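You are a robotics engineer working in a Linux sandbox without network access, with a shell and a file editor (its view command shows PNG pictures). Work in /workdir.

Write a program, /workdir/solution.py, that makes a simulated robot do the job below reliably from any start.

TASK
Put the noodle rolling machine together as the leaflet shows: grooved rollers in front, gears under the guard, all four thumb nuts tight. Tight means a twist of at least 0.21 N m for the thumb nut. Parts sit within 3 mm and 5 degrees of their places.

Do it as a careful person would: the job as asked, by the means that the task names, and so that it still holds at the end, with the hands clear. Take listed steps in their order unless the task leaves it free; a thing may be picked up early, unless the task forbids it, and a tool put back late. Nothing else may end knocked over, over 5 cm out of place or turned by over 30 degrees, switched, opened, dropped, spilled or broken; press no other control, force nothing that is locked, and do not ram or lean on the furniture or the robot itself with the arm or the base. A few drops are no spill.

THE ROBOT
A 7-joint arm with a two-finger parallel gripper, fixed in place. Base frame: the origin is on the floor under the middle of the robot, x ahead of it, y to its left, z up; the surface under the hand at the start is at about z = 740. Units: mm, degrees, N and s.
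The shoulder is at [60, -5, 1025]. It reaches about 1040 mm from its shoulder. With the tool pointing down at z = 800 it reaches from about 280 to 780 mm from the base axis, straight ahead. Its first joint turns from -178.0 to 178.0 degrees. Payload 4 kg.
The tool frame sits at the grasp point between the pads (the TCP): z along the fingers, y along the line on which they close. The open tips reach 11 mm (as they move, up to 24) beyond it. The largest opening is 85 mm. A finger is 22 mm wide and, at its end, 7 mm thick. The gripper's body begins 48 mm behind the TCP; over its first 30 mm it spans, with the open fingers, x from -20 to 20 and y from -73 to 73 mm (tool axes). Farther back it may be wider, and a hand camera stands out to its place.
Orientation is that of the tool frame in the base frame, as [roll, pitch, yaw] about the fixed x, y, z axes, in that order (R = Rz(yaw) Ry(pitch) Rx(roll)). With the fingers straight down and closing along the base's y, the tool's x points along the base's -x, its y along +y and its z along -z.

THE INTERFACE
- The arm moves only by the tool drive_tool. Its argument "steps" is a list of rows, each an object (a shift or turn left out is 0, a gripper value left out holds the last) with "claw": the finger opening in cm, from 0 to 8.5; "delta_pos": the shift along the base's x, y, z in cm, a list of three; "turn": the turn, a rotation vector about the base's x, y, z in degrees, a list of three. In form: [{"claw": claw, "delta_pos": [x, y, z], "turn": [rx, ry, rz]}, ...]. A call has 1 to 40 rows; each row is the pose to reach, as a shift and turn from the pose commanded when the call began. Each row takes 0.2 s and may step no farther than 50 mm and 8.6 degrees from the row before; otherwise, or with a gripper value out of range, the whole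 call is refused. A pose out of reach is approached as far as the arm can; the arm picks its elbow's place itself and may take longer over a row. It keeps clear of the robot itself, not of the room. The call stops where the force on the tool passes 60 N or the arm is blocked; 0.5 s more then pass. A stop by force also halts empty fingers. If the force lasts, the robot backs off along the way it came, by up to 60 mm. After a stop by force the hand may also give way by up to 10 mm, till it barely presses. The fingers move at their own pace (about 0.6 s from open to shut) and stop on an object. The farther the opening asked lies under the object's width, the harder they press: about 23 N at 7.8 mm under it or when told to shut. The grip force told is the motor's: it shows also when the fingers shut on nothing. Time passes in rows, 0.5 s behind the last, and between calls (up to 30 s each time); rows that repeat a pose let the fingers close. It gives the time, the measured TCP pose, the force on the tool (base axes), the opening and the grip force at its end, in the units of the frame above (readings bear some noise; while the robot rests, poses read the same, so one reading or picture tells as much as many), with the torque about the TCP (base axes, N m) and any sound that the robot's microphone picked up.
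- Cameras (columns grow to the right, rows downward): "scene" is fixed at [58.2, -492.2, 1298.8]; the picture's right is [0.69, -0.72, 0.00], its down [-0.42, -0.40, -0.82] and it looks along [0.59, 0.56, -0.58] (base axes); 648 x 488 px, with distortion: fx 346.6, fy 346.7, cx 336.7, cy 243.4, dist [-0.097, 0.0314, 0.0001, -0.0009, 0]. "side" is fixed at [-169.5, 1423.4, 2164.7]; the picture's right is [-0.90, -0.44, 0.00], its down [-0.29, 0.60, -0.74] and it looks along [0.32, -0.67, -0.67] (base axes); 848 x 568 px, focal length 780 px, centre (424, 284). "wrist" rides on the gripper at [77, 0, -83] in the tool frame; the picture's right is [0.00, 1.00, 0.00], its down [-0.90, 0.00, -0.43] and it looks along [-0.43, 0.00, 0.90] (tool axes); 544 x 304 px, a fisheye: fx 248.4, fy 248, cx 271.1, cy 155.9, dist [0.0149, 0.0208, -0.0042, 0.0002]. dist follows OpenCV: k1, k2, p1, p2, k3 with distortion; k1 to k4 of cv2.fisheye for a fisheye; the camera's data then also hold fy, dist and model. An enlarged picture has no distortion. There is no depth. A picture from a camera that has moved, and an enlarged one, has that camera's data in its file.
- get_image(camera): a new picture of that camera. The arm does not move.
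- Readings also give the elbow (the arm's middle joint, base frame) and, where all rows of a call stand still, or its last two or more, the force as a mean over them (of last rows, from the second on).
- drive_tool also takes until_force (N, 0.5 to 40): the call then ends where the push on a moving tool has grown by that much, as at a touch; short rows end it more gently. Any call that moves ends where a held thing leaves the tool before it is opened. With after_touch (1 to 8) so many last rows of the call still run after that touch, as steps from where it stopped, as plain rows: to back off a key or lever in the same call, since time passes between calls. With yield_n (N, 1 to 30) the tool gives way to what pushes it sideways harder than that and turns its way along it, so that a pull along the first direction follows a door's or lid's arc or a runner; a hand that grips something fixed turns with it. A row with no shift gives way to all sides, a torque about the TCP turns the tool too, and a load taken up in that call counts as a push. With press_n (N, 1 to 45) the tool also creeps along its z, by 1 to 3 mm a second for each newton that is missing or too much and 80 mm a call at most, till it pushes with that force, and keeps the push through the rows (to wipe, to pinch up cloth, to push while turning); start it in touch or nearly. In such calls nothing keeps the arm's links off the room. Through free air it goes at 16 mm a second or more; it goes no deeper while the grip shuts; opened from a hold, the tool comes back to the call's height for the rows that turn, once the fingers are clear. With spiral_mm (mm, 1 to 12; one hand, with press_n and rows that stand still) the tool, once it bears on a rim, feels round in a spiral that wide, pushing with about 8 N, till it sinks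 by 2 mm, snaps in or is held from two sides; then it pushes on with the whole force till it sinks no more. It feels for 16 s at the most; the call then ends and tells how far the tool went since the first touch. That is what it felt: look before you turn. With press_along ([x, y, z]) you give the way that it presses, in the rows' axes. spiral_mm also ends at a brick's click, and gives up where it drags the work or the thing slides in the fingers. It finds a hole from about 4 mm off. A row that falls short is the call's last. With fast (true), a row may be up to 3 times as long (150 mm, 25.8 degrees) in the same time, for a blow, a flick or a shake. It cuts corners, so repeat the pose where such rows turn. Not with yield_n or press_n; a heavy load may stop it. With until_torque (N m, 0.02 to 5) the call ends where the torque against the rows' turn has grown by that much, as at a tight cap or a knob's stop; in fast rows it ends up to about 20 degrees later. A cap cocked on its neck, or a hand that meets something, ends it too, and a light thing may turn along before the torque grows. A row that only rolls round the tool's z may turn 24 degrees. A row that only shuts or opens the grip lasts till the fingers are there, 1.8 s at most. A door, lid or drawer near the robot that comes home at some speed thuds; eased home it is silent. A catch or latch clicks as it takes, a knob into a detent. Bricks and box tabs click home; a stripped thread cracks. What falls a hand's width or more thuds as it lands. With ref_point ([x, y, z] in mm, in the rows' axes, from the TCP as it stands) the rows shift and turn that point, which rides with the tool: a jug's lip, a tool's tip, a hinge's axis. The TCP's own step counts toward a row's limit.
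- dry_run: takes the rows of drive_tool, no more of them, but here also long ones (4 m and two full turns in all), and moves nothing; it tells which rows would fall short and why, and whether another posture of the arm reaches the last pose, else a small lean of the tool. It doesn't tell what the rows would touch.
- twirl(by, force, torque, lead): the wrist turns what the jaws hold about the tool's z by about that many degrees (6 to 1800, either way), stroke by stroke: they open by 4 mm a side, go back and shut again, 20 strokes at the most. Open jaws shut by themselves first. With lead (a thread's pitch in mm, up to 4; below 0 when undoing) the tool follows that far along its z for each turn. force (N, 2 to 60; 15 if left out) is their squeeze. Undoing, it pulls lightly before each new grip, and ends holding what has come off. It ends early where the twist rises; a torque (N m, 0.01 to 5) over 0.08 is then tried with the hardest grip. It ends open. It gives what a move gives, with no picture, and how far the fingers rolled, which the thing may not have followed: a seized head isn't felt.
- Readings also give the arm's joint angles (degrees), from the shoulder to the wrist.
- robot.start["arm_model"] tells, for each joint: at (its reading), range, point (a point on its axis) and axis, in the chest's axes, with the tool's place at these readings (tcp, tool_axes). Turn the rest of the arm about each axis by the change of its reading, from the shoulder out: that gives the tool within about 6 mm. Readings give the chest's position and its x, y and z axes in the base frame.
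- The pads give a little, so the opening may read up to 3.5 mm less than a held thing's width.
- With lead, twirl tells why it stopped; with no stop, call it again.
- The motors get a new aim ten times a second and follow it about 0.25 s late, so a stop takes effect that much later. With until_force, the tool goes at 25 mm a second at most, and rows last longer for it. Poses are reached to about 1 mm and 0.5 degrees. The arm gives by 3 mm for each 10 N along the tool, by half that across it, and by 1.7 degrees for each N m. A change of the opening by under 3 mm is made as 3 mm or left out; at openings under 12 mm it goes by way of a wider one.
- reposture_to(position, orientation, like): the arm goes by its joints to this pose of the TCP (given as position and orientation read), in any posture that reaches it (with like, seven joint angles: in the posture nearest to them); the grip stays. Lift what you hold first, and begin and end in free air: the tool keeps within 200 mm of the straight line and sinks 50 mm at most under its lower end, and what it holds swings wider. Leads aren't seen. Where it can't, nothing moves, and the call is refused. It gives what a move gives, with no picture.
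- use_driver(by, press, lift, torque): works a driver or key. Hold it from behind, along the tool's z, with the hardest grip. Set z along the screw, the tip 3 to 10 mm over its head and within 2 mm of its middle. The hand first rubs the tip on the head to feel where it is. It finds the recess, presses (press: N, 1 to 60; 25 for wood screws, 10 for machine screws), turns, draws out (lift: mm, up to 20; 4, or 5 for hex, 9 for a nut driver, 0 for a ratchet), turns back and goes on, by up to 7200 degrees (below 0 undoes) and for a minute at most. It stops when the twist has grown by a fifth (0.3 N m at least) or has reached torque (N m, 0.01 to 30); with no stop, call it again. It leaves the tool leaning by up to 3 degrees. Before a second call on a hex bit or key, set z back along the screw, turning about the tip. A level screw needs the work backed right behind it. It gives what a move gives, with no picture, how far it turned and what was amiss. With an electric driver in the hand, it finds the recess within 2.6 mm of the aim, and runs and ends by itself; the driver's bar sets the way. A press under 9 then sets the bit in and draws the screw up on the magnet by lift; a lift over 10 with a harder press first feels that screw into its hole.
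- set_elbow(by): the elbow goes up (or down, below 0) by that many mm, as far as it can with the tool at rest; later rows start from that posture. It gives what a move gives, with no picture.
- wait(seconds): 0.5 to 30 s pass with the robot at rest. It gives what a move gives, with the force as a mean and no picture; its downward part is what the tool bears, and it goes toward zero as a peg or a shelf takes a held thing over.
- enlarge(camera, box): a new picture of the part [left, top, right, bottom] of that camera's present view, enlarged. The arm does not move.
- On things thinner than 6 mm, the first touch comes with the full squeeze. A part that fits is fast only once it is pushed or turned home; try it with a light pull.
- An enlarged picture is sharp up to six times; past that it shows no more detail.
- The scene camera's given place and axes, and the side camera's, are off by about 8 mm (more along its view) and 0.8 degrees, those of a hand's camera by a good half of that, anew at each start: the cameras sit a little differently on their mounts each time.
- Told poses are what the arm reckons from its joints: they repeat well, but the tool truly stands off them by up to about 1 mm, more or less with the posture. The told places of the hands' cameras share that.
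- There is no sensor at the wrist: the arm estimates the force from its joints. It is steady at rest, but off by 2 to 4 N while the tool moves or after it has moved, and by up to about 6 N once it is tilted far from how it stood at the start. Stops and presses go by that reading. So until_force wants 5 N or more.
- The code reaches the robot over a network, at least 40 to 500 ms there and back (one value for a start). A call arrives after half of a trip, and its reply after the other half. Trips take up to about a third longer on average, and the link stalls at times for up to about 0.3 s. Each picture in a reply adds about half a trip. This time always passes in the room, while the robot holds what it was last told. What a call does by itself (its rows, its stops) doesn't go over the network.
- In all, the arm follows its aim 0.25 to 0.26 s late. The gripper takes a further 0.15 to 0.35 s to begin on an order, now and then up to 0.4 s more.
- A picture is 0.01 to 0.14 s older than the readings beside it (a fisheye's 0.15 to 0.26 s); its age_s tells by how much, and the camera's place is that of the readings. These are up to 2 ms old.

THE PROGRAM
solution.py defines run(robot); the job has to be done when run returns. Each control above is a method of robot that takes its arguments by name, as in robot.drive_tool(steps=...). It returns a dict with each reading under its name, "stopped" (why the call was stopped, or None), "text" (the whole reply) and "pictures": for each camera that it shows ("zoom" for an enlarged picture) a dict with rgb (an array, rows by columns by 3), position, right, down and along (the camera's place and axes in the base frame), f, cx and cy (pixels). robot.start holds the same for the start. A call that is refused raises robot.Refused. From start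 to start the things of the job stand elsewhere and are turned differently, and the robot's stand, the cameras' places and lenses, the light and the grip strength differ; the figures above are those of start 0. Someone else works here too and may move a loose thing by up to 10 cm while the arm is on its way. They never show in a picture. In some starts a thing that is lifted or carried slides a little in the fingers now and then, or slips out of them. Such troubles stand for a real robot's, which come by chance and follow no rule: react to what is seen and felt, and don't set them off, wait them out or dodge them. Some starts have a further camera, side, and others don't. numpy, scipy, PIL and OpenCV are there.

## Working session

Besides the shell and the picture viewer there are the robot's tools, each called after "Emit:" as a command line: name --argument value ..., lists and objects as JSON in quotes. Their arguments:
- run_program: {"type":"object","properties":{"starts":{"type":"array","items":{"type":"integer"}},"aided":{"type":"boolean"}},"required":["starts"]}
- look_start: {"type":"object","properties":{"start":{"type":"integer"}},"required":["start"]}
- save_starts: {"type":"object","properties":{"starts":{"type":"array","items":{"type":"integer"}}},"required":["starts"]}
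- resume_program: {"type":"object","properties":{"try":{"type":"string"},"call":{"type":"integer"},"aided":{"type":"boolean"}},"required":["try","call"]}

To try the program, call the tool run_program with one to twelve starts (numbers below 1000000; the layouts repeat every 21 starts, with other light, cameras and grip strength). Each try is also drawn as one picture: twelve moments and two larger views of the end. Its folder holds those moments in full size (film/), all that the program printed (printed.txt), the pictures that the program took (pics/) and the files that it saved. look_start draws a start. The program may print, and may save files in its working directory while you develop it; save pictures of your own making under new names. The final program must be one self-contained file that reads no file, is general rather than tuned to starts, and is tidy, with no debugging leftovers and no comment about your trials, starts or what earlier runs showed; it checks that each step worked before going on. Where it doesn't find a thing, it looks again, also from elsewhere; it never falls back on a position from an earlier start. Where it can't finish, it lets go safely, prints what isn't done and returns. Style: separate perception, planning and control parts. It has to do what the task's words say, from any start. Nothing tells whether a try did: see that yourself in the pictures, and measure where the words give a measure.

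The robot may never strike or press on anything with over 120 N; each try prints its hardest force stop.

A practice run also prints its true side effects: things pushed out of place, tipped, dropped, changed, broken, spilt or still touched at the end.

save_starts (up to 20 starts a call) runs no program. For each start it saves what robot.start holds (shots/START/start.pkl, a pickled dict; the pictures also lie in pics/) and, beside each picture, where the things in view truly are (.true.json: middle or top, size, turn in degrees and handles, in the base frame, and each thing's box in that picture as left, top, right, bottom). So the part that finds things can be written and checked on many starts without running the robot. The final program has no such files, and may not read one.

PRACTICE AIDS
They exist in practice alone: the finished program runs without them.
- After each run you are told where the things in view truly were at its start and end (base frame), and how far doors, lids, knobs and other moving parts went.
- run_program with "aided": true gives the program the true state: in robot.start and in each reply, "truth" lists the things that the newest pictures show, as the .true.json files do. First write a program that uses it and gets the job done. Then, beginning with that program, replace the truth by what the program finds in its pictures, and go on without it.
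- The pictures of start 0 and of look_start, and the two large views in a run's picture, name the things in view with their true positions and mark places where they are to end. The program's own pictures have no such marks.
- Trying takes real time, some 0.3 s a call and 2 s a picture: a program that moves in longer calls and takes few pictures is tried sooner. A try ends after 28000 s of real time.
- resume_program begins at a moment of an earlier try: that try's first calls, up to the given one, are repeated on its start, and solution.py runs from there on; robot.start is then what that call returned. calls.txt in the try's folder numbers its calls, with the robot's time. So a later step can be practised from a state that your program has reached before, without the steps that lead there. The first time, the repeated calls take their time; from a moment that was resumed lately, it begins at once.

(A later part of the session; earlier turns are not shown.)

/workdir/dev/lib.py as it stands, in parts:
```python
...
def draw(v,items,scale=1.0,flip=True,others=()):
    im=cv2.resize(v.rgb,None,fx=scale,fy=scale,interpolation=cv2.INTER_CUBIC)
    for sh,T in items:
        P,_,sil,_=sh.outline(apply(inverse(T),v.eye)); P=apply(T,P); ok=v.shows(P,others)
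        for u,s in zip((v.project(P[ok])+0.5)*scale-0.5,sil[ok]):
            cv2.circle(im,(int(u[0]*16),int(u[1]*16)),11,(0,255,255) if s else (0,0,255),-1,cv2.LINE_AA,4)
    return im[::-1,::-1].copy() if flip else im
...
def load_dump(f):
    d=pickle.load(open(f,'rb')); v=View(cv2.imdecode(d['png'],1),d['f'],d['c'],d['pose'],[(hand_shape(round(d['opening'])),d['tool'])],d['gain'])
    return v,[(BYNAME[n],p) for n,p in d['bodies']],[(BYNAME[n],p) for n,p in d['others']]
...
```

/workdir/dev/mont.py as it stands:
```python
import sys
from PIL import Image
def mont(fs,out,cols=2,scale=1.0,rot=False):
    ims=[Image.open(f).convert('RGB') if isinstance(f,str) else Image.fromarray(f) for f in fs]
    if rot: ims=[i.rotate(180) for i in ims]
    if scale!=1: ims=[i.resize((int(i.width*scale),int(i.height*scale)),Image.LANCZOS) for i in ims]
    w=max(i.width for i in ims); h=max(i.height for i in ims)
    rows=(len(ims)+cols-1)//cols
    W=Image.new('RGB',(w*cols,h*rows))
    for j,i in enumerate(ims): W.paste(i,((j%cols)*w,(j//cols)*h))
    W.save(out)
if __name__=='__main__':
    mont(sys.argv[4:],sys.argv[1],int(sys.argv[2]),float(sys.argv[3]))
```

```bash
cd /workdir; cat src/f_grasps.py
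```

```text
# ======================================================================================
# Planning: grasps, seats and moves
# ======================================================================================

@dataclass(eq=False)
class Grasp:
    """The tool's pose in a part's frame, and the part's width between the pads.

    With a skew, the hand comes turned so far about the vertical, and the shutting fingers swing the part after it.
    """
    tool: np.ndarray
    width: float
    cost: float
    skew: float = 0.0

    def on(self, pose):
        """The tool's pose for taking a part that lies at a pose."""
        tool = pose @ self.tool
        if self.skew:
            pivot = shift(*apply(tool, (tip_reach(self.width) - 8) * Z))
            tool = pivot @ turn(Z, self.skew) @ inverse(pivot) @ tool
        return tool


def first_of(items, count):
    return list(itertools.islice(items, count))


def both_ways(*angles):
    return (0,) + tuple(sign * angle for angle in angles for sign in SIGNS)


ALL_ROUND, ENDS = tuple(range(-165, 181, 15)), [np.eye(4), turn(Z, 180)]
MARGINS = (14, 9, 6, 3.8)  # how much wider than a part the fingers open, from easy to tight
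GOOD_ENOUGH = 6.0  # the cost up to which a part goes straight into its seat


def pinches(point, closing, width, depths, tilts=(0,), approach=-Z, asides=(0,), cost=0.0, frames=(np.eye(4),)):
    """Grasps about a point, tilted about the closing line.

    The finger tips reach beyond the point by one of the depths and stand off it by one of the asides; the first is best.
    """
    grasps = []
    for (rank, depth), aside, tilt, sign in itertools.product(enumerate(depths), asides, tilts, SIGNS):
        y, z = sign * closing, turn(closing, tilt)[:3, :3] @ approach
        tool = frame(point + (depth - tip_reach(width)) * z + aside * np.cross(y, z), np.cross(y, z), y, z)
        grasps += [Grasp(base @ tool, width, cost + 0.25 * rank + abs(aside) / 30) for base in frames]
    return grasps


def frame_grasps():
    top = pinches((0, 0, 82), X, 18, (23, 16, 6), both_ways(10, 20, 35))
    foot = pinches((0, 0, 3.5), X, 30, (10,), both_ways(15, 30, 45), Z, (0, -25, 25), 6.0)
    end = pinches((0, 60, 44), X, 18, (14,), both_ways(15, 30, 45, 60), -Y, cost=7.0, frames=ENDS)
    slots = [pinches((9, 0, 45), Y, 46.4, (5 + (2 - 8 * abs(math.sin(tilt))) / math.cos(tilt),), (math.degrees(tilt),), -X,
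                     cost=3.0, frames=ENDS) for tilt in np.radians(both_ways(15, 30, 45))]  # only the tips fit in
    return sum(slots, top + foot + end)


def wheel_grasps():
    rolls = [turn(X, roll) for roll in ALL_ROUND]
    rim = pinches((0, 0, 36), X, 16, (6, 10), both_ways(20), frames=rolls)
    hub = pinches((9, 0, 0), Y, 24, (0,), both_ways(20, 40, 60), -X, (0, -11, 11), 2.0, rolls[:12])
    handle = pinches((-22, 0, 26), Y, 13.8, (8, 3), both_ways(30, 60), X, cost=2.0,
                     frames=[shift(z=26) @ roll @ shift(z=-26) for roll in rolls[:12:2]])
    return rim + hub + handle


def feed_table_grasps():
    middle = pinches((0, 0, 48), Y, 53, (4.5, 10), ALL_ROUND)
    for grasp in middle:  # seen end on, the table can't be measured in the fingers
        grasp.cost += 2.0 * (apply(grasp.tool, CAMERA_PLACE)[2] < 80)
    return (middle
            + pinches((50, 0, 50), Y, 53, (12,), ALL_ROUND, cost=2.5, frames=ENDS)
            + pinches((0, 0, 15), X, 60, (8, 3), ALL_ROUND, cost=2.0)
            + pinches((58.8, 0, 58), X, 2.6, (6, 3, 0), both_ways(15, 30, 45), cost=5.0, frames=ENDS))


def bar_grasps():
    grasps = (pinches((0, 0, 6), X, 17.8, (3.8, 1), both_ways(15) + (165, 180, 195), asides=(0, -12, 12))
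              + pinches((0, 0, 6), Z, 12, (-3.2,), (0, 180), X, cost=1.0))
    for y, tilt in itertools.product(both_ways(25, 50), both_ways(15, 30, 45)):  # for a bar that leans on something
        depth, cost = (4.5 - 11 * abs(math.sin(math.radians(tilt)))) / math.cos(math.radians(tilt)), 6.0 + abs(y) / 25
        grasps += pinches((0, y, 6), X, 17.8, (depth,), (tilt, tilt + 180), cost=cost)
        grasps += pinches((0, y, 6), Z, 12, (depth,), (tilt, tilt + 180), X, cost=cost)
    return grasps


def guard_grasps():
    top = pinches((-5.1, 0, 90), X, 18.8, (8, 18), both_ways(10, 20, 35, 50))
    sides = [pinches((-7, s * 54, 60), Y, 4, (5, 1), ALL_ROUND, cost=3.0) for s in SIGNS]
    foot = [pinches((6 + 11 * abs(math.sin(math.radians(tilt))), 0, 2), Z, 3.9, (0,), (tilt,), -X, cost=5.0)
            for tilt in both_ways(15, 30, 45)]
    return sum(sides + foot, top)


ROLLS = [turn(X, roll) for roll in both_ways(12, 24)]
ROLLER_GRASPS = pinches((4, 0, 0), Y, 32, (8,), both_ways(12, 24), asides=(0, -25, 25), frames=ROLLS)
GRASPS = {
    BLOCK: pinches((0, 0, 11), X, 24.8, (4, 0), ALL_ROUND, asides=(0, -4, 4))
    + pinches((0, 0, 11), Y, 22, (4, 1), ALL_ROUND, asides=(0, -4, 4), cost=1.0),
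    NUT: pinches((0, 0, 9.5), X, 29, (6.5, 3), ALL_ROUND, asides=both_ways(5, 9), frames=[turn(Z, yaw) for yaw in range(0, 180, 15)]),
    FRAME: frame_grasps(), BAR: bar_grasps(), GUARD: guard_grasps(), FEED_TABLE: feed_table_grasps(), WHEEL: wheel_grasps(),
    GROOVED: ROLLER_GRASPS, SMOOTH: ROLLER_GRASPS, DRIVE: ROLLER_GRASPS}


def twins(shape):
    """The turns about its middle that leave a block or a bar looking the same."""
    return [shift(*shape.middle) @ spin @ shift(*-shape.middle) for spin in (np.eye(4), turn(Z, 180), turn(X, 180), turn(Y, 180))]


@functools.lru_cache(maxsize=None)
def set_down_poses(kind, rank):
    """The poses, each with a cost, from which a part that is let go comes to lie in the rests of a rank."""
    shape, rests = kind.shape, kind.rests[rank]
    if kind is WHEEL:
        return [((rest[2, 2] + 1) * (rank == 0), rest) for rest in rests]
    if kind in (BLOCK, BAR):
        rests = [rest @ twin for rest in rests for twin in twins(shape)]
    if kind is NUT and rank == 1:
        rests = [rest @ turn(Z, yaw) for rest in rests for yaw in ALL_ROUND]
    tilts = {BAR: [(Y, 48), (Y, -48)], BLOCK: [(axis, 20) for axis in (X, -X, Y, -Y)],
             NUT: [(heading(yaw), 25) for yaw in ALL_ROUND] * (rank == 0)}.get(kind, [])
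    return ([(0.0, resting(shape, rest)) for rest in rests]
            + [(1.0, resting(shape, turn(*tilt) @ rest)) for rest in rests for tilt in tilts])


@dataclass(eq=False)
class Seat:
    """A part's place in the machine's frame, and how the part gets there.

    The part may sit there with any of the turns. The hand brings it to let_go from that place, after a travel
    along the way from where it enters, and presses so much further. The guide is the seat of the part that it goes on.
    """
    name: str
    kind: Kind
    pose: np.ndarray
    travel: float
    turns: list
    way: np.ndarray = dataclasses.field(default_factory=lambda: -Z)
    let_go: np.ndarray = dataclasses.field(default_factory=lambda: np.eye(4))
    guide: "Seat" = None
    press: float = 2.5
    part: Thing = None
    detours: int = 0

    def nominal(self, machine, pose):
        """The allowed pose that is nearest to a given one, in the machine's frame."""
        return min((self.pose @ spin for spin in self.turns), key=lambda place: gap(machine @ place, pose)[1])


def seats_of_leaflet():
    """The places of the parts, in the leaflet's order."""
    def at(x, y, z):
        return shift(x, y, z) @ turn(Z, -90)

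    sides, rows = {"left": STUD_Y, "right": -STUD_Y}, {"front": -1, "rear": 1}
    seats = [Seat(f"{side} frame", FRAME, at(0, y, 0), STUD_TOP, ENDS) for side, y in sides.items()]
    for name, kind, x, z in (("lower front", GROOVED, -SLOT_X, LOWER_AXLE), ("lower rear", SMOOTH, SLOT_X, LOWER_AXLE),
                             ("upper front", GROOVED, -SLOT_X, UPPER_AXLE), ("drive", DRIVE, SLOT_X, UPPER_AXLE)):
        seats.append(Seat(f"{name} roller", kind, at(x, 0, z), FRAME_TOP + 6 - z, ROLLS))
    corners = [(f"{row} {side}", sign, y) for (side, y), (row, sign) in itertools.product(sides.items(), rows.items())]
    drive, lip = seats[-1], shift(14, 0, 0)
    seats += [Seat(f"{name} block", BLOCK, at(sign * SLOT_X, y, UPPER_AXLE + 6), 17, twins(BLOCK.shape),
                   let_go=shift(z=6), guide=seats[y < 0], press=0) for name, sign, y in corners]
    seats += [Seat(f"{side} bar", BAR, at(0, y, FRAME_TOP), STUD_TOP - FRAME_TOP, twins(BAR.shape))
              for side, y in sides.items()]
    seats += [Seat(f"{name} nut", NUT, at(sign * STUD_X, y, BAR_TOP), STUD_TOP - BAR_TOP - 8,
                   [turn(Z, yaw) for yaw in range(0, 360, 30)], let_go=shift(z=8)) for name, sign, y in corners]
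    return seats + [
        Seat("feed table", FEED_TABLE, at(POST_X, 0, 0), 5, ENDS, let_go=shift(z=POST_TOP - 5) @ turn(X, -4)),
        Seat("gear guard", GUARD, at(0, -111.5, 0), 82, ENDS[:1], press=0,
             let_go=shift(-1.2, 0, 2) @ lip @ turn(Y, 6) @ inverse(lip)),
        Seat("hand wheel", WHEEL, at(SLOT_X, SHAFT_SHOULDER + 13.5, UPPER_AXLE), 24,
             [turn(X, roll) for roll in range(0, 360, 15)], -Y, shift(-6), drive, 0)]


@dataclass
class Move:
    """Taking a part with a grasp, from fingers opened so wide, and leaving it at a pose: in a seat or on the bench."""
    part: Thing
    grasp: Grasp
    opening: float
    goal: np.ndarray
    seat: Seat = None
    attempts: int = 0

    @property
    def margin(self):
        """How much wider the fingers can open without meeting the part elsewhere."""
        body = self.part.kind.shape, inverse(self.grasp.tool)
        return next((margin for margin in MARGINS if clearance(hand_shape(round(self.grasp.width + margin)), np.eye(4), [body], 1) > 0.8),
                    MARGINS[-1])


def fit_in_seat(seat, machine, views, others):
    """The pose of a part in a seat that best explains the views, and how well it does."""
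    shape = seat.kind.shape
    places = [machine @ seat.pose @ spin for spin in (seat.turns if seat.kind is WHEEL else seat.turns[:1])]
    nominal = max(places, key=lambda place: agreement(shape, place, views, others))
    spread = np.array(seat.kind.play) * [0.6, 0.4, 0, 0, 0, 0.3] + [0, 0, 0.1, 0.03, 0.03, 0]
    pose = max((fit(shape, nominal @ shift(along), views, level_frame(nominal), spread, others)
                for along in (both_ways(5) if seat.kind in (WHEEL, *ROLLERS) else [0])),
               key=lambda place: agreement(shape, place, views, others))
    note('  inspect %.2f' % agreement(shape, pose, views, others), untwist(inverse(nominal) @ pose))  # DEV
    dump('inspect', views, [(shape, pose)], others)  # DEV
    return pose, agreement(shape, pose, views, others)


def settled(kind, pose, bench):
    """The pose in which a part comes to rest when it is let go just so; its given pose if that isn't on the bench."""
    if kind not in (BLOCK, BAR, NUT):
        return pose
    up = max(np.vstack([np.eye(3), -np.eye(3)]), key=lambda axis: axis @ (pose[2, :3] / np.ptp(kind.shape.wire, axis=0)))
    if kind is NUT and not up[2]:
        up = unit(pose[2, :3] * [1, 1, 0])
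    up = pose[:3, :3] @ up
    tilt = turn(unit(np.cross(up, Z)), angle_between(up, Z)) @ moved(pose, -place_of(pose))
    return moved(resting(kind.shape, tilt), np.r_[apply(pose, kind.shape.middle)[:2], bench[2, 3]])


def run_out(kind, pose):
    """The poses that a part may pass once it is set down: the wheel rolls on until its handle hangs lowest."""
    if kind is not WHEEL or abs(pose[2, 0]) > 0.3:
        return []
    angle = math.atan2(pose[2, 1], -pose[2, 2])
    return [moved(pose @ turn(X, math.degrees(roll)), 42 * roll * np.cross(pose[:3, 0], Z))
            for roll in spanning(-0.15 * angle, 1.15 * angle, 0.6)]


def lean_of(tool):
    return math.degrees(math.acos(max(-1.0, min(1.0, -tool[2, 2]))))


def awkwardness(tool, lean_weight):
    """What a tool pose costs; infinite if it is out of reach."""
    strain = Posture(tool).strain() if lean_of(tool) < 78 else 1.0
    return np.inf if strain >= 1.0 else 2.0 * strain ** 2 + lean_weight * lean_of(tool)


def way_up(part, tool, opening, obstacles):
    """The direction in which to lift a part: straight up, unless something hangs over it."""
    def room(way):
        steps = [distance * way for distance in (8, 16, 28)]
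        return min(hand_room([moved(tool, step) for step in steps], opening, obstacles),
                   *(clearance(part.kind.shape, moved(part.pose, step), obstacles, 0.0) + 1.5 for step in steps))

    slanted = [unit(Z + slope * heading(side)) for slope in (0.6, 1.5) for side in range(0, 360, 45)]
    return Z if room(Z) > 0 else max([Z] + slanted, key=room)


def above_bench(tool, opening, height):
    """Whether the hand keeps off a bench of some height."""
    lowest = [(shape.sketch @ tool[2, :3]).min() + tool[2, 3] - height for shape in (hand_shape(round(opening)), WRIST)]
    return lowest[0] > 1.0 and lowest[1] > 9.0


def hand_room(poses, opening, obstacles, leeway=0.0):
    """The least room, up to 6 mm, that the fingers keep at these poses, with some leeway; the wrist and the arm need more."""
    room = open_room(poses, WRIST.wire, obstacles, 14.0) - 8.0
    for pose in poses:
        room = clearance(hand_shape(round(min(opening, 85))), pose, obstacles, room - leeway) + leeway if room > 0 else room
    return room


class Planner:
    """Chooses moves for one part. Some loose parts may be ignored as obstacles, and some points shunned as places."""

    def __init__(self, scene, part, ignored=(), skews=(0,), shunned=()):
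        self.scene, self.part, self.ignored, self.skews, self.shunned = scene, part, ignored, skews, shunned
        self.obstacles = scene.obstacles(part, *ignored)
        self.loose = [other.body for other in scene.loose() if other is not part and other not in ignored]

    def taking(self, pose, grasp):
        """The cost of tightness and the finger opening for taking the part where it lies at a pose."""
        tool, shape, best = grasp.on(pose), self.part.kind.shape, (np.inf, None)
        poses = [tool @ shift(z=-back) for back in (0, 15, 35, 60)]
        if grasp.skew:
            before, after = (clearance(shape, at, self.obstacles, 0.0) for at in (pose, tool @ inverse(grasp.tool)))
            if after < before - 8:
                return best
        if all(Posture(near).strain() < 1.05 for near in (poses[-1], moved(tool, 40 * Z))):
            for margin in MARGINS:
                opening = min(grasp.width + margin + 0.7 * abs(grasp.skew), 85)
                if hand_room(poses[:2], opening, [(shape, pose)]) > 0.8:
                    room = hand_room(poses, opening, self.obstacles)
                    cost = (14 - margin) / 10 + 3 * rise(room, 5, 1) if room > 1.0 else np.inf
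                    best = min(best, (cost, opening), key=lambda item: item[0])
                    if room > 5:
                        break
        return best

    def seating(self, goal, grasp, seat):
        """The cost of tightness for leaving the part in its seat."""
        way = self.scene.machine[:3, :3] @ seat.way
        poses = [moved(goal, -back * way) for back in np.linspace(0, seat.travel + 15, 5)]
        tools = [pose @ grasp.tool for pose in poses]
        if Posture(tools[-1]).strain() > 1.0 or min(clearance(self.part.kind.shape, pose, self.loose, 3) for pose in poses) < 3:
            return np.inf
        if hand_room(tools, grasp.width + 8, self.loose) < 3:
            return np.inf
        leeway = 3.8 * (self.part.kind is FEED_TABLE)  # the fingers taper where they pass the roller
        room = hand_room(tools, grasp.width + 2, self.obstacles, leeway)
        return rise(room, 4, 0) if room > 0 else np.inf

    def grasps(self, pose):
        """The grasps that the arm reaches on the part at a pose, with their costs, cheapest first."""
        grasps = [dataclasses.replace(grasp, skew=skew, cost=grasp.cost + abs(skew) / 8)
                  for grasp in GRASPS[self.part.kind] for skew in self.skews
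                  if lean_of(pose @ grasp.tool) < 78 and (skew == 0 or abs((pose @ grasp.tool)[2, 1]) < 0.2)]
        rated = [(grasp.cost + awkwardness(grasp.on(pose), 0.05), grasp) for grasp in grasps
                 if above_bench(pose @ grasp.tool, grasp.width, self.scene.bench[2, 3])]
        return sorted((item for item in rated if item[0] < np.inf), key=lambda item: item[0])

    def to_seat(self, pose, seat):
        """The best move of the part from a pose straight into its seat, and its cost."""
        goals = [self.scene.machine @ seat.pose @ seat.let_go @ spin for spin in seat.turns]
        best = (np.inf, None)
        for cost, grasp in self.grasps(pose):
            if cost >= best[0]:
                break
            ends = [(awkwardness(goal @ grasp.tool, 0.06), goal) for goal in goals]
            ends = sorted((end for end in ends if cost + end[0] < best[0]), key=lambda end: end[0])[:3]
            tightness, opening = self.taking(pose, grasp) if ends else (np.inf, None)
            for more, goal in ends:
                total = cost + tightness + more
                total += self.seating(goal, grasp, seat) if total < best[0] else np.inf
                if total < best[0]:
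                    best = (total, Move(self.part, grasp, opening, goal, seat))
        return best

    def free_places(self):
        """Points on the bench for the part; the first have room, are in easy reach, near to it and far from the edges."""
        scene, shape = self.scene, self.part.kind.shape
        edge = shape.radius * np.array([0.7, -0.7]) + [25, -25]
        spots = grid(scene.bench, *(scene.limits + edge), 30)
        machine_room = (block_of_room((-110, 130), (-160, 190), (-20, 200)), scene.machine)
        room = np.min([other.distance(apply(inverse(there), spots[:, None] + np.outer([5, 20, 70], Z)).reshape(-1, 3))
                       .reshape(-1, 3).min(1) for other, there in self.obstacles + [machine_room]], axis=0)
        reach = np.linalg.norm((spots - SHOULDER)[:, :2], axis=1)
        cost = (np.abs(reach - 520) + 0.25 * np.linalg.norm(spots - self.part.middle, axis=1)
                + 4 * np.maximum(shape.radius + 45 - room, 0) + 2 * np.maximum(170 - scene.inland(spots), 0)
                + sum(4 * np.maximum(shape.radius + 200 - np.linalg.norm(spots - point, axis=1), 0) for point in self.shunned))
        places = []
        for spot in spots[np.argsort(cost)][np.sort(cost) < 850]:
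            if all(np.linalg.norm(spot - place) > 70 for place in places):
                places.append(spot)
        return places[:18]

    def layings(self, grasp, rank):
        """The poses, each with a cost, in which a grasp can lay the part into the rests of a rank."""
        tools = ((cost, rest, rest @ grasp.tool) for cost, rest in set_down_poses(self.part.kind, rank))
        return [(cost + 0.03 * lean_of(tool), rest) for cost, rest, tool in tools
                if lean_of(tool) < 78 and above_bench(tool, grasp.width + 6, 0.0)]

    def turnings(self, pose, rank):
        """The ways, cheapest first, to take the part and lay it in the rests of a rank: (cost, grasp, opening, rest)."""
        ways = [(cost + more, grasp, rest) for cost, grasp in self.grasps(pose) for more, rest in self.layings(grasp, rank)]
        taking = functools.cache(lambda grasp: self.taking(pose, grasp))
        for cost, grasp, rest in sorted(ways, key=lambda way: way[0]):
            tightness, opening = taking(grasp)
            if opening is not None:
                yield cost + tightness, grasp, opening, rest

    def has_room(self, move):
        """Whether the part and the hand have room where a move ends, and the part wherever it may roll from there."""
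        kind = self.part.kind
        return (clearance(kind.shape, move.goal, self.obstacles, 20) >= 20
                and hand_room([move.goal @ move.grasp.tool], move.grasp.width + 10, self.obstacles) > 5
                and all(self.scene.inland(place_of(pose)) > 60 and clearance(kind.shape, pose, self.obstacles, 8) >= 8
                        for pose in run_out(kind, move.goal)))

    def set_downs(self, turnings):
        """Some moves of the part to free places, by the first few of the turnings that give any."""
        places, turnings, found = self.free_places(), iter(turnings), []
        for few in (first_of(turnings, 8) for _ in range(8)):
            for place in itertools.takewhile(lambda _: len(found) < 30, places):
                moves = [(cost, Move(self.part, grasp, opening, moved(turn(Z, yaw) @ rest, place)))
                         for cost, grasp, opening, rest in few for yaw in range(0, 360, 30)]
                moves, here = [(cost + awkwardness(move.goal @ move.grasp.tool, 0.0), move) for cost, move in moves], []
                for cost, move in sorted(moves, key=lambda item: item[0])[:40]:
                    if cost < np.inf and len(here) < 6 and all(gap(move.goal, old.goal)[1] > 25 for old in here) and self.has_room(move):
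                        here.append(move)
                found += here
            if found:
                break
        return found

    def to_bench(self, seat):
        """A move of the part to a free place, where it lies as well as can be.

        Best is a pose from which it goes into its seat, next one from which it can be turned further.
        """
        later = Planner(self.scene, self.part, self.ignored)
        for rank in range(len(self.part.kind.rests) if self.part.perched else self.part.kind.rank(self.part.pose) + 1):
            best = (np.inf, None)
            for move in self.set_downs(self.turnings(self.part.pose, rank)):
                cost = later.to_seat(move.goal, seat)[0]
                if cost < GOOD_ENOUGH:
                    return move
                if rank:
                    cost = min([cost + 20] + [way[0] for better in range(rank) for way in first_of(later.turnings(move.goal, better), 8)])
                best = min(best, (min(cost, 100), move), key=lambda item: item[0])
            if best[1]:
                return best[1]
        return None

    def lay_down(self, grasp):
        """A move of the part, which is held with a grasp, back to where it lay or else to a free place."""
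        part, back = self.part, Move(self.part, grasp, grasp.width, self.part.pose)
        tool = part.pose @ grasp.tool
        if (not part.perched and awkwardness(tool, 0.0) < np.inf and above_bench(tool, grasp.width, self.scene.bench[2, 3] - 1)
                and hand_room([tool], grasp.width + 4, self.obstacles) > 0):
            return back
        turnings = ([(cost, grasp, grasp.width, rest) for cost, rest in self.layings(grasp, rank)] for rank in range(len(part.kind.rests)))
        return next(itertools.chain.from_iterable(map(self.set_downs, turnings)), back)


def lies_on_another(scene, part):
    lower = [other.body for other in scene.loose() if other.middle[2] < part.middle[2]]
    return part.perched and clearance(*part.body, lower, 3.0) < 3.0


def gets_shut_in(scene, part, seats):
    """Whether a part is hard to take once some seats are filled."""
    later = Planner(scene, part, scene.loose())
    later.obstacles += [(seat.kind.shape, scene.machine @ seat.pose) for seat in seats if seat.part is None]
    return (np.linalg.norm(part.middle - place_of(scene.machine)) < 260
            and not any(later.taking(part.pose, grasp)[0] < 2.5 for _, grasp in later.grasps(part.pose)))


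def plan_rescue(scene, seats):
    """A move, to a free place, of a part that lies on another or that the growing machine would shut in; else None."""
    for part in sorted(scene.loose(), key=lambda part: -part.middle[2]):
        own = [k for k, seat in enumerate(seats) if seat.kind is part.kind and seat.part is None]
        if own and (lies_on_another(scene, part) or gets_shut_in(scene, part, seats[:own[-1]])):
            move = Planner(scene, part).to_bench(seats[own[0]])
            if move:
                return move
    return None


def hindrances(scene, part, seat, most):
    """The loose parts without which a part would go into its seat at less than some cost; none if that doesn't help."""
    def helps(ignored):
        return Planner(scene, part, ignored).to_seat(part.pose, seat)[0] < most

    ends = np.array([part.middle, place_of(scene.machine @ seat.pose)])
    near = sorted((other for other in scene.loose() if other is not part),
                  key=lambda other: np.linalg.norm(other.middle - ends, axis=1).min())[:5]
    if not helps(near):
        return []
    for other in near[::-1]:
        if helps([rest for rest in near if rest is not other]):
            near.remove(other)
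    return near


def plan_move(scene, seat, seats):
    """The next move toward filling a seat: of a part into it, or of a part or what hinders it to a free place."""
    parts = scene.loose(seat.kind)
    cost, move = min((Planner(scene, part).to_seat(part.pose, seat) for part in parts), key=lambda item: item[0])
    if cost < GOOD_ENOUGH + max(seat.detours - 3, 0):
        return move
    seat.detours += 1
    hindered = [(part, hindrances(scene, part, seat, min(cost - 1, GOOD_ENOUGH))) for part in parts]
    for part, others in sorted(hindered, key=lambda item: len(item[1])):
        for other in others:
            its_seat = next(later for later in seats if later.kind is other.kind and later.part is None)
            clearing = Planner(scene, other, shunned=[part.middle]).to_bench(its_seat)
            if clearing:
                return clearing
    planners = (Planner(scene, part, skews=skews) for skews in ((0,), both_ways(15, 30, 42)) for part in parts)
    detour = next(filter(None, (planner.to_bench(seat) for planner in planners)), None)
    if detour and move and seat.kind.rank(detour.goal) == 0:
        return detour if Planner(scene, detour.part).to_seat(detour.goal, seat)[0] < cost - 0.5 else move
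    return detour or move
```

```bash
cd /workdir; ls runs/047_start3/d | sed -n 20,40p; ls runs/047_start3/s runs/047_start6/s; ls runs/047_start6/d | tail -12; cat dev/scenes.py; sed -n 1,60p dev/lib.py
```

```text
020_99_examine.pkl
021_99_examine.pkl
022_103_see.pkl
023_110_hold.pkl
024_115_see.pkl
025_119_see.pkl
026_126_hold.pkl
027_131_see.pkl
028_135_see.pkl
029_142_hold.pkl
030_147_see.pkl
031_151_see.pkl
032_157_hold.pkl
033_162_see.pkl
034_166_see.pkl
035_172_hold.pkl
036_177_see.pkl
037_181_see.pkl
038_187_hold.pkl
039_192_see.pkl
040_195_see.pkl
runs/047_start3/s:
42.pkl
54.pkl
54.unrev
79.pkl
79.unrev

runs/047_start6/s:
103.pkl
44.pkl
55.pkl
55.unrev
008_44_survey.pkl
009_47_see.pkl
010_60_review.pkl
011_60_review.pkl
012_63_see.pkl
013_72_hold.pkl
014_75_hold.pkl
015_80_see.pkl
016_83_see.pkl
017_89_hold.pkl
018_90_machine.pkl
019_103_inspect.pkl
from lib import *
KK={k.name:k for k in PARTS+[RACK,STAND]}
def from_state(f):
    d=pickle.load(open(f,'rb')); sc=Scene(d['machine']); sc.limits,sc.leaflet,sc.unseen=d['limits'],d['leaflet'],[]
    sc.parts=[Thing(KK[n],p,ft) for n,p,ft in d['parts']]; sc.holders=[Thing(KK[n],p) for n,p,ft in d['holders']]
    seats=seats_of_leaflet()
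    for s,i in zip(seats,d['seats']): s.part=None if i is None else sc.parts[i]
    return sc,seats,d
def scene_of(i):
    fs=[f for f in glob.glob(f'/workdir/runs/*_start*/s/*.pkl') if int(f.split('_start')[1].split('/')[0])%21==i and 20<int(os.path.basename(f)[:-4])<48]
    if fs: return from_state(sorted(fs)[-1])[0]
    if os.path.exists(f'found{i}.pkl'):
        d=pickle.load(open(f'found{i}.pkl','rb')); sc=Scene(level_frame(d['M'])); sc.limits=np.array([d['xr'],d['yr']]); sc.leaflet=d['leaflet']; sc.unseen=[]
        for n,T in d['things']: (sc.holders if KK[n] in(RACK,STAND) else sc.parts).append(Thing(KK[n],T))
        return sc
def top(sc,extra=(),s=0.42):
    im=np.full((int(900*s),int(1400*s),3),255,np.uint8); B=inverse(sc.bench)
    px=lambda P:(np.stack([700-apply(B,P)[:,1],500-apply(B,P)[:,0]],1)*s).astype(np.int32)
    for sh,T,c in [(a,b,(0,0,0)) for a,b in sc.bodies()]+[(a,b,(255,0,0)) for a,b in extra]:
        for so in (sh.solids[:1] if sh is LEAFLET else sh.solids): cv2.polylines(im,[cv2.convexHull(px(apply(T,so.wire(10))))],True,c,1)
    (x0,x1),(y0,y1)=sc.limits; cv2.polylines(im,[px(apply(sc.bench,[(x0,y0,0),(x0,y1,0),(x1,y1,0),(x1,y0,0)]))],True,(0,150,0),1)
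    c=px(SHOULDER[None])[0]
    for r in(720,900): cv2.circle(im,tuple(map(int,c)),int(r*s),(0,0,255),1)
    return im
if __name__=='__main__':
    ims=[]
    for i in range(21):
        sc=scene_of(i)
        if sc is None: print(i,'none'); continue
        w=sc.loose(WHEEL)[0]; print(i,len(sc.parts),'wheel bench xy',apply(inverse(sc.bench),place_of(w.pose)),'axis',w.pose[:3,0],'z',w.pose[:3,2],'rel az %.0f'%wrap(bearing(w.pose[:3,0])-bearing(w.middle-SHOULDER)),sc.limits.ravel())
        if i in (0,1,2,7,9,14,17,19,6):
            im=top(sc); cv2.putText(im,str(i),(5,20),0,0.7,(255,0,0),2); ims.append(im)
    mont(ims,'/workdir/pics/a.png',3)
import glob,pickle,sys,time,json,os
import numpy as np
sys.path.insert(0,'/workdir/dev')
for f in sorted(glob.glob('/workdir/src/[a-y]_*.py')): exec(compile(open(f).read(),f,'exec'))
from mont import mont
np.set_printoptions(precision=2,suppress=True,linewidth=160)
def draw(v,items,scale=1.0,flip=True,others=()):
    im=cv2.resize(v.rgb,None,fx=scale,fy=scale,interpolation=cv2.INTER_CUBIC)
    for sh,T in items:
        P,_,sil,_=sh.outline(apply(inverse(T),v.eye)); P=apply(T,P); ok=v.shows(P,others)
        for u,s in zip((v.project(P[ok])+0.5)*scale-0.5,sil[ok]):
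            cv2.circle(im,(int(u[0]*16),int(u[1]*16)),11,(0,255,255) if s else (0,0,255),-1,cv2.LINE_AA,4)
    return im[::-1,::-1].copy() if flip else im
def truth(i):
    T={}
    for f in glob.glob(f'/workdir/shots/{i}/pics/*.true.json'):
        for k in json.load(open(f))['things']: T[(k['name'],tuple(k['centre']))]=k
    return list(T.values())
def fixed_view(p):
    K=np.array([[p['f'],0,p['cx']],[0,p['f'],p['cy']],[0,0,1]])
    rgb=cv2.undistort(p['rgb'],K,np.array(p['dist'])) if 'dist' in p else p['rgb']
    return View(rgb,p['f'],(p['cx'],p['cy']),frame(p['position'],p['right'],p['down'],p['along']))
def ortho(v,T,xr,yr,z,s=1.0):
    A,B=np.meshgrid(np.arange(yr[1],yr[0],-1/s),np.arange(xr[1],xr[0],-1/s))
    m=v.project(apply(T,np.stack([B,A,np.full_like(A,z)],-1))).astype(np.float32)
    return cv2.remap(v.rgb,m,None,cv2.INTER_LINEAR)
def load_survey(path):
    d=pickle.load(open(path,'rb'))
    d['views']=[View(rgb,f,c,pose,[(hand_shape(85),tool)],d['gain']) for rgb,f,c,pose,tool in d['views']]
    return d
SH={'side frame':frame_shape(),'clamp bar':bar_shape(),'bearing block':block_shape(),'thumb nut':nut_shape(),'grooved roller':roller_shape('brass'),'smooth roller':roller_shape('grey'),'drive roller':roller_shape('grey',True),'gear guard':guard_shape(),'feed table':feed_table_shape(),'hand wheel':wheel_shape()}
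def truth_poses(i):
    out=[]
    for k in truth(i):
        sh=SH[k['name']]; out.append((k['name'],shift(*k['centre'])@turn(Z,k['yaw'])@shift(*-sh.middle)))
    return out
def surveys():
    out={}
    for f in sorted(glob.glob('/workdir/runs/*/survey.pkl')): out[int(f.split('start')[1].split('/')[0])]=f
    return out
BYNAME={k.name:k.shape for k in PARTS+[RACK,STAND]}; BYNAME.update(base=BASE,leaflet=LEAFLET)
def load_dump(f):
    d=pickle.load(open(f,'rb')); v=View(cv2.imdecode(d['png'],1),d['f'],d['c'],d['pose'],[(hand_shape(round(d['opening'])),d['tool'])],d['gain'])
    return v,[(BYNAME[n],p) for n,p in d['bodies']],[(BYNAME[n],p) for n,p in d['others']]
def note(*a): pass
def dump(*a): pass
```

```bash
cd /workdir/dev; export OMP_NUM_THREADS=1; cat > t_v.py <<'E'
from scenes import *
ims=[]
for pat in sys.argv[1:]:
    for f in sorted(glob.glob('/workdir/runs/'+pat)):
        v,b,o=load_dump(f); im=draw(v,b,1.0); s=520/max(im.shape[:2]); ims.append(cv2.resize(im,None,fx=s,fy=s,interpolation=cv2.INTER_AREA))
mont(ims,'/workdir/pics/a.png',3)
E
ls ../runs/047_start3/d | sed -n 10,21p; python t_v.py '047_start3/d/01[89]_99*' '047_start3/d/020*' '047_start6/d/01[01]_60*'
```

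```text
010_59_review.pkl
011_59_review.pkl
012_71_see.pkl
013_80_inspect.pkl
014_82_inspect.pkl
015_85_inspect.pkl
016_90_review.pkl
017_90_review.pkl
018_99_examine.pkl
019_99_examine.pkl
020_99_examine.pkl
021_99_examine.pkl
```

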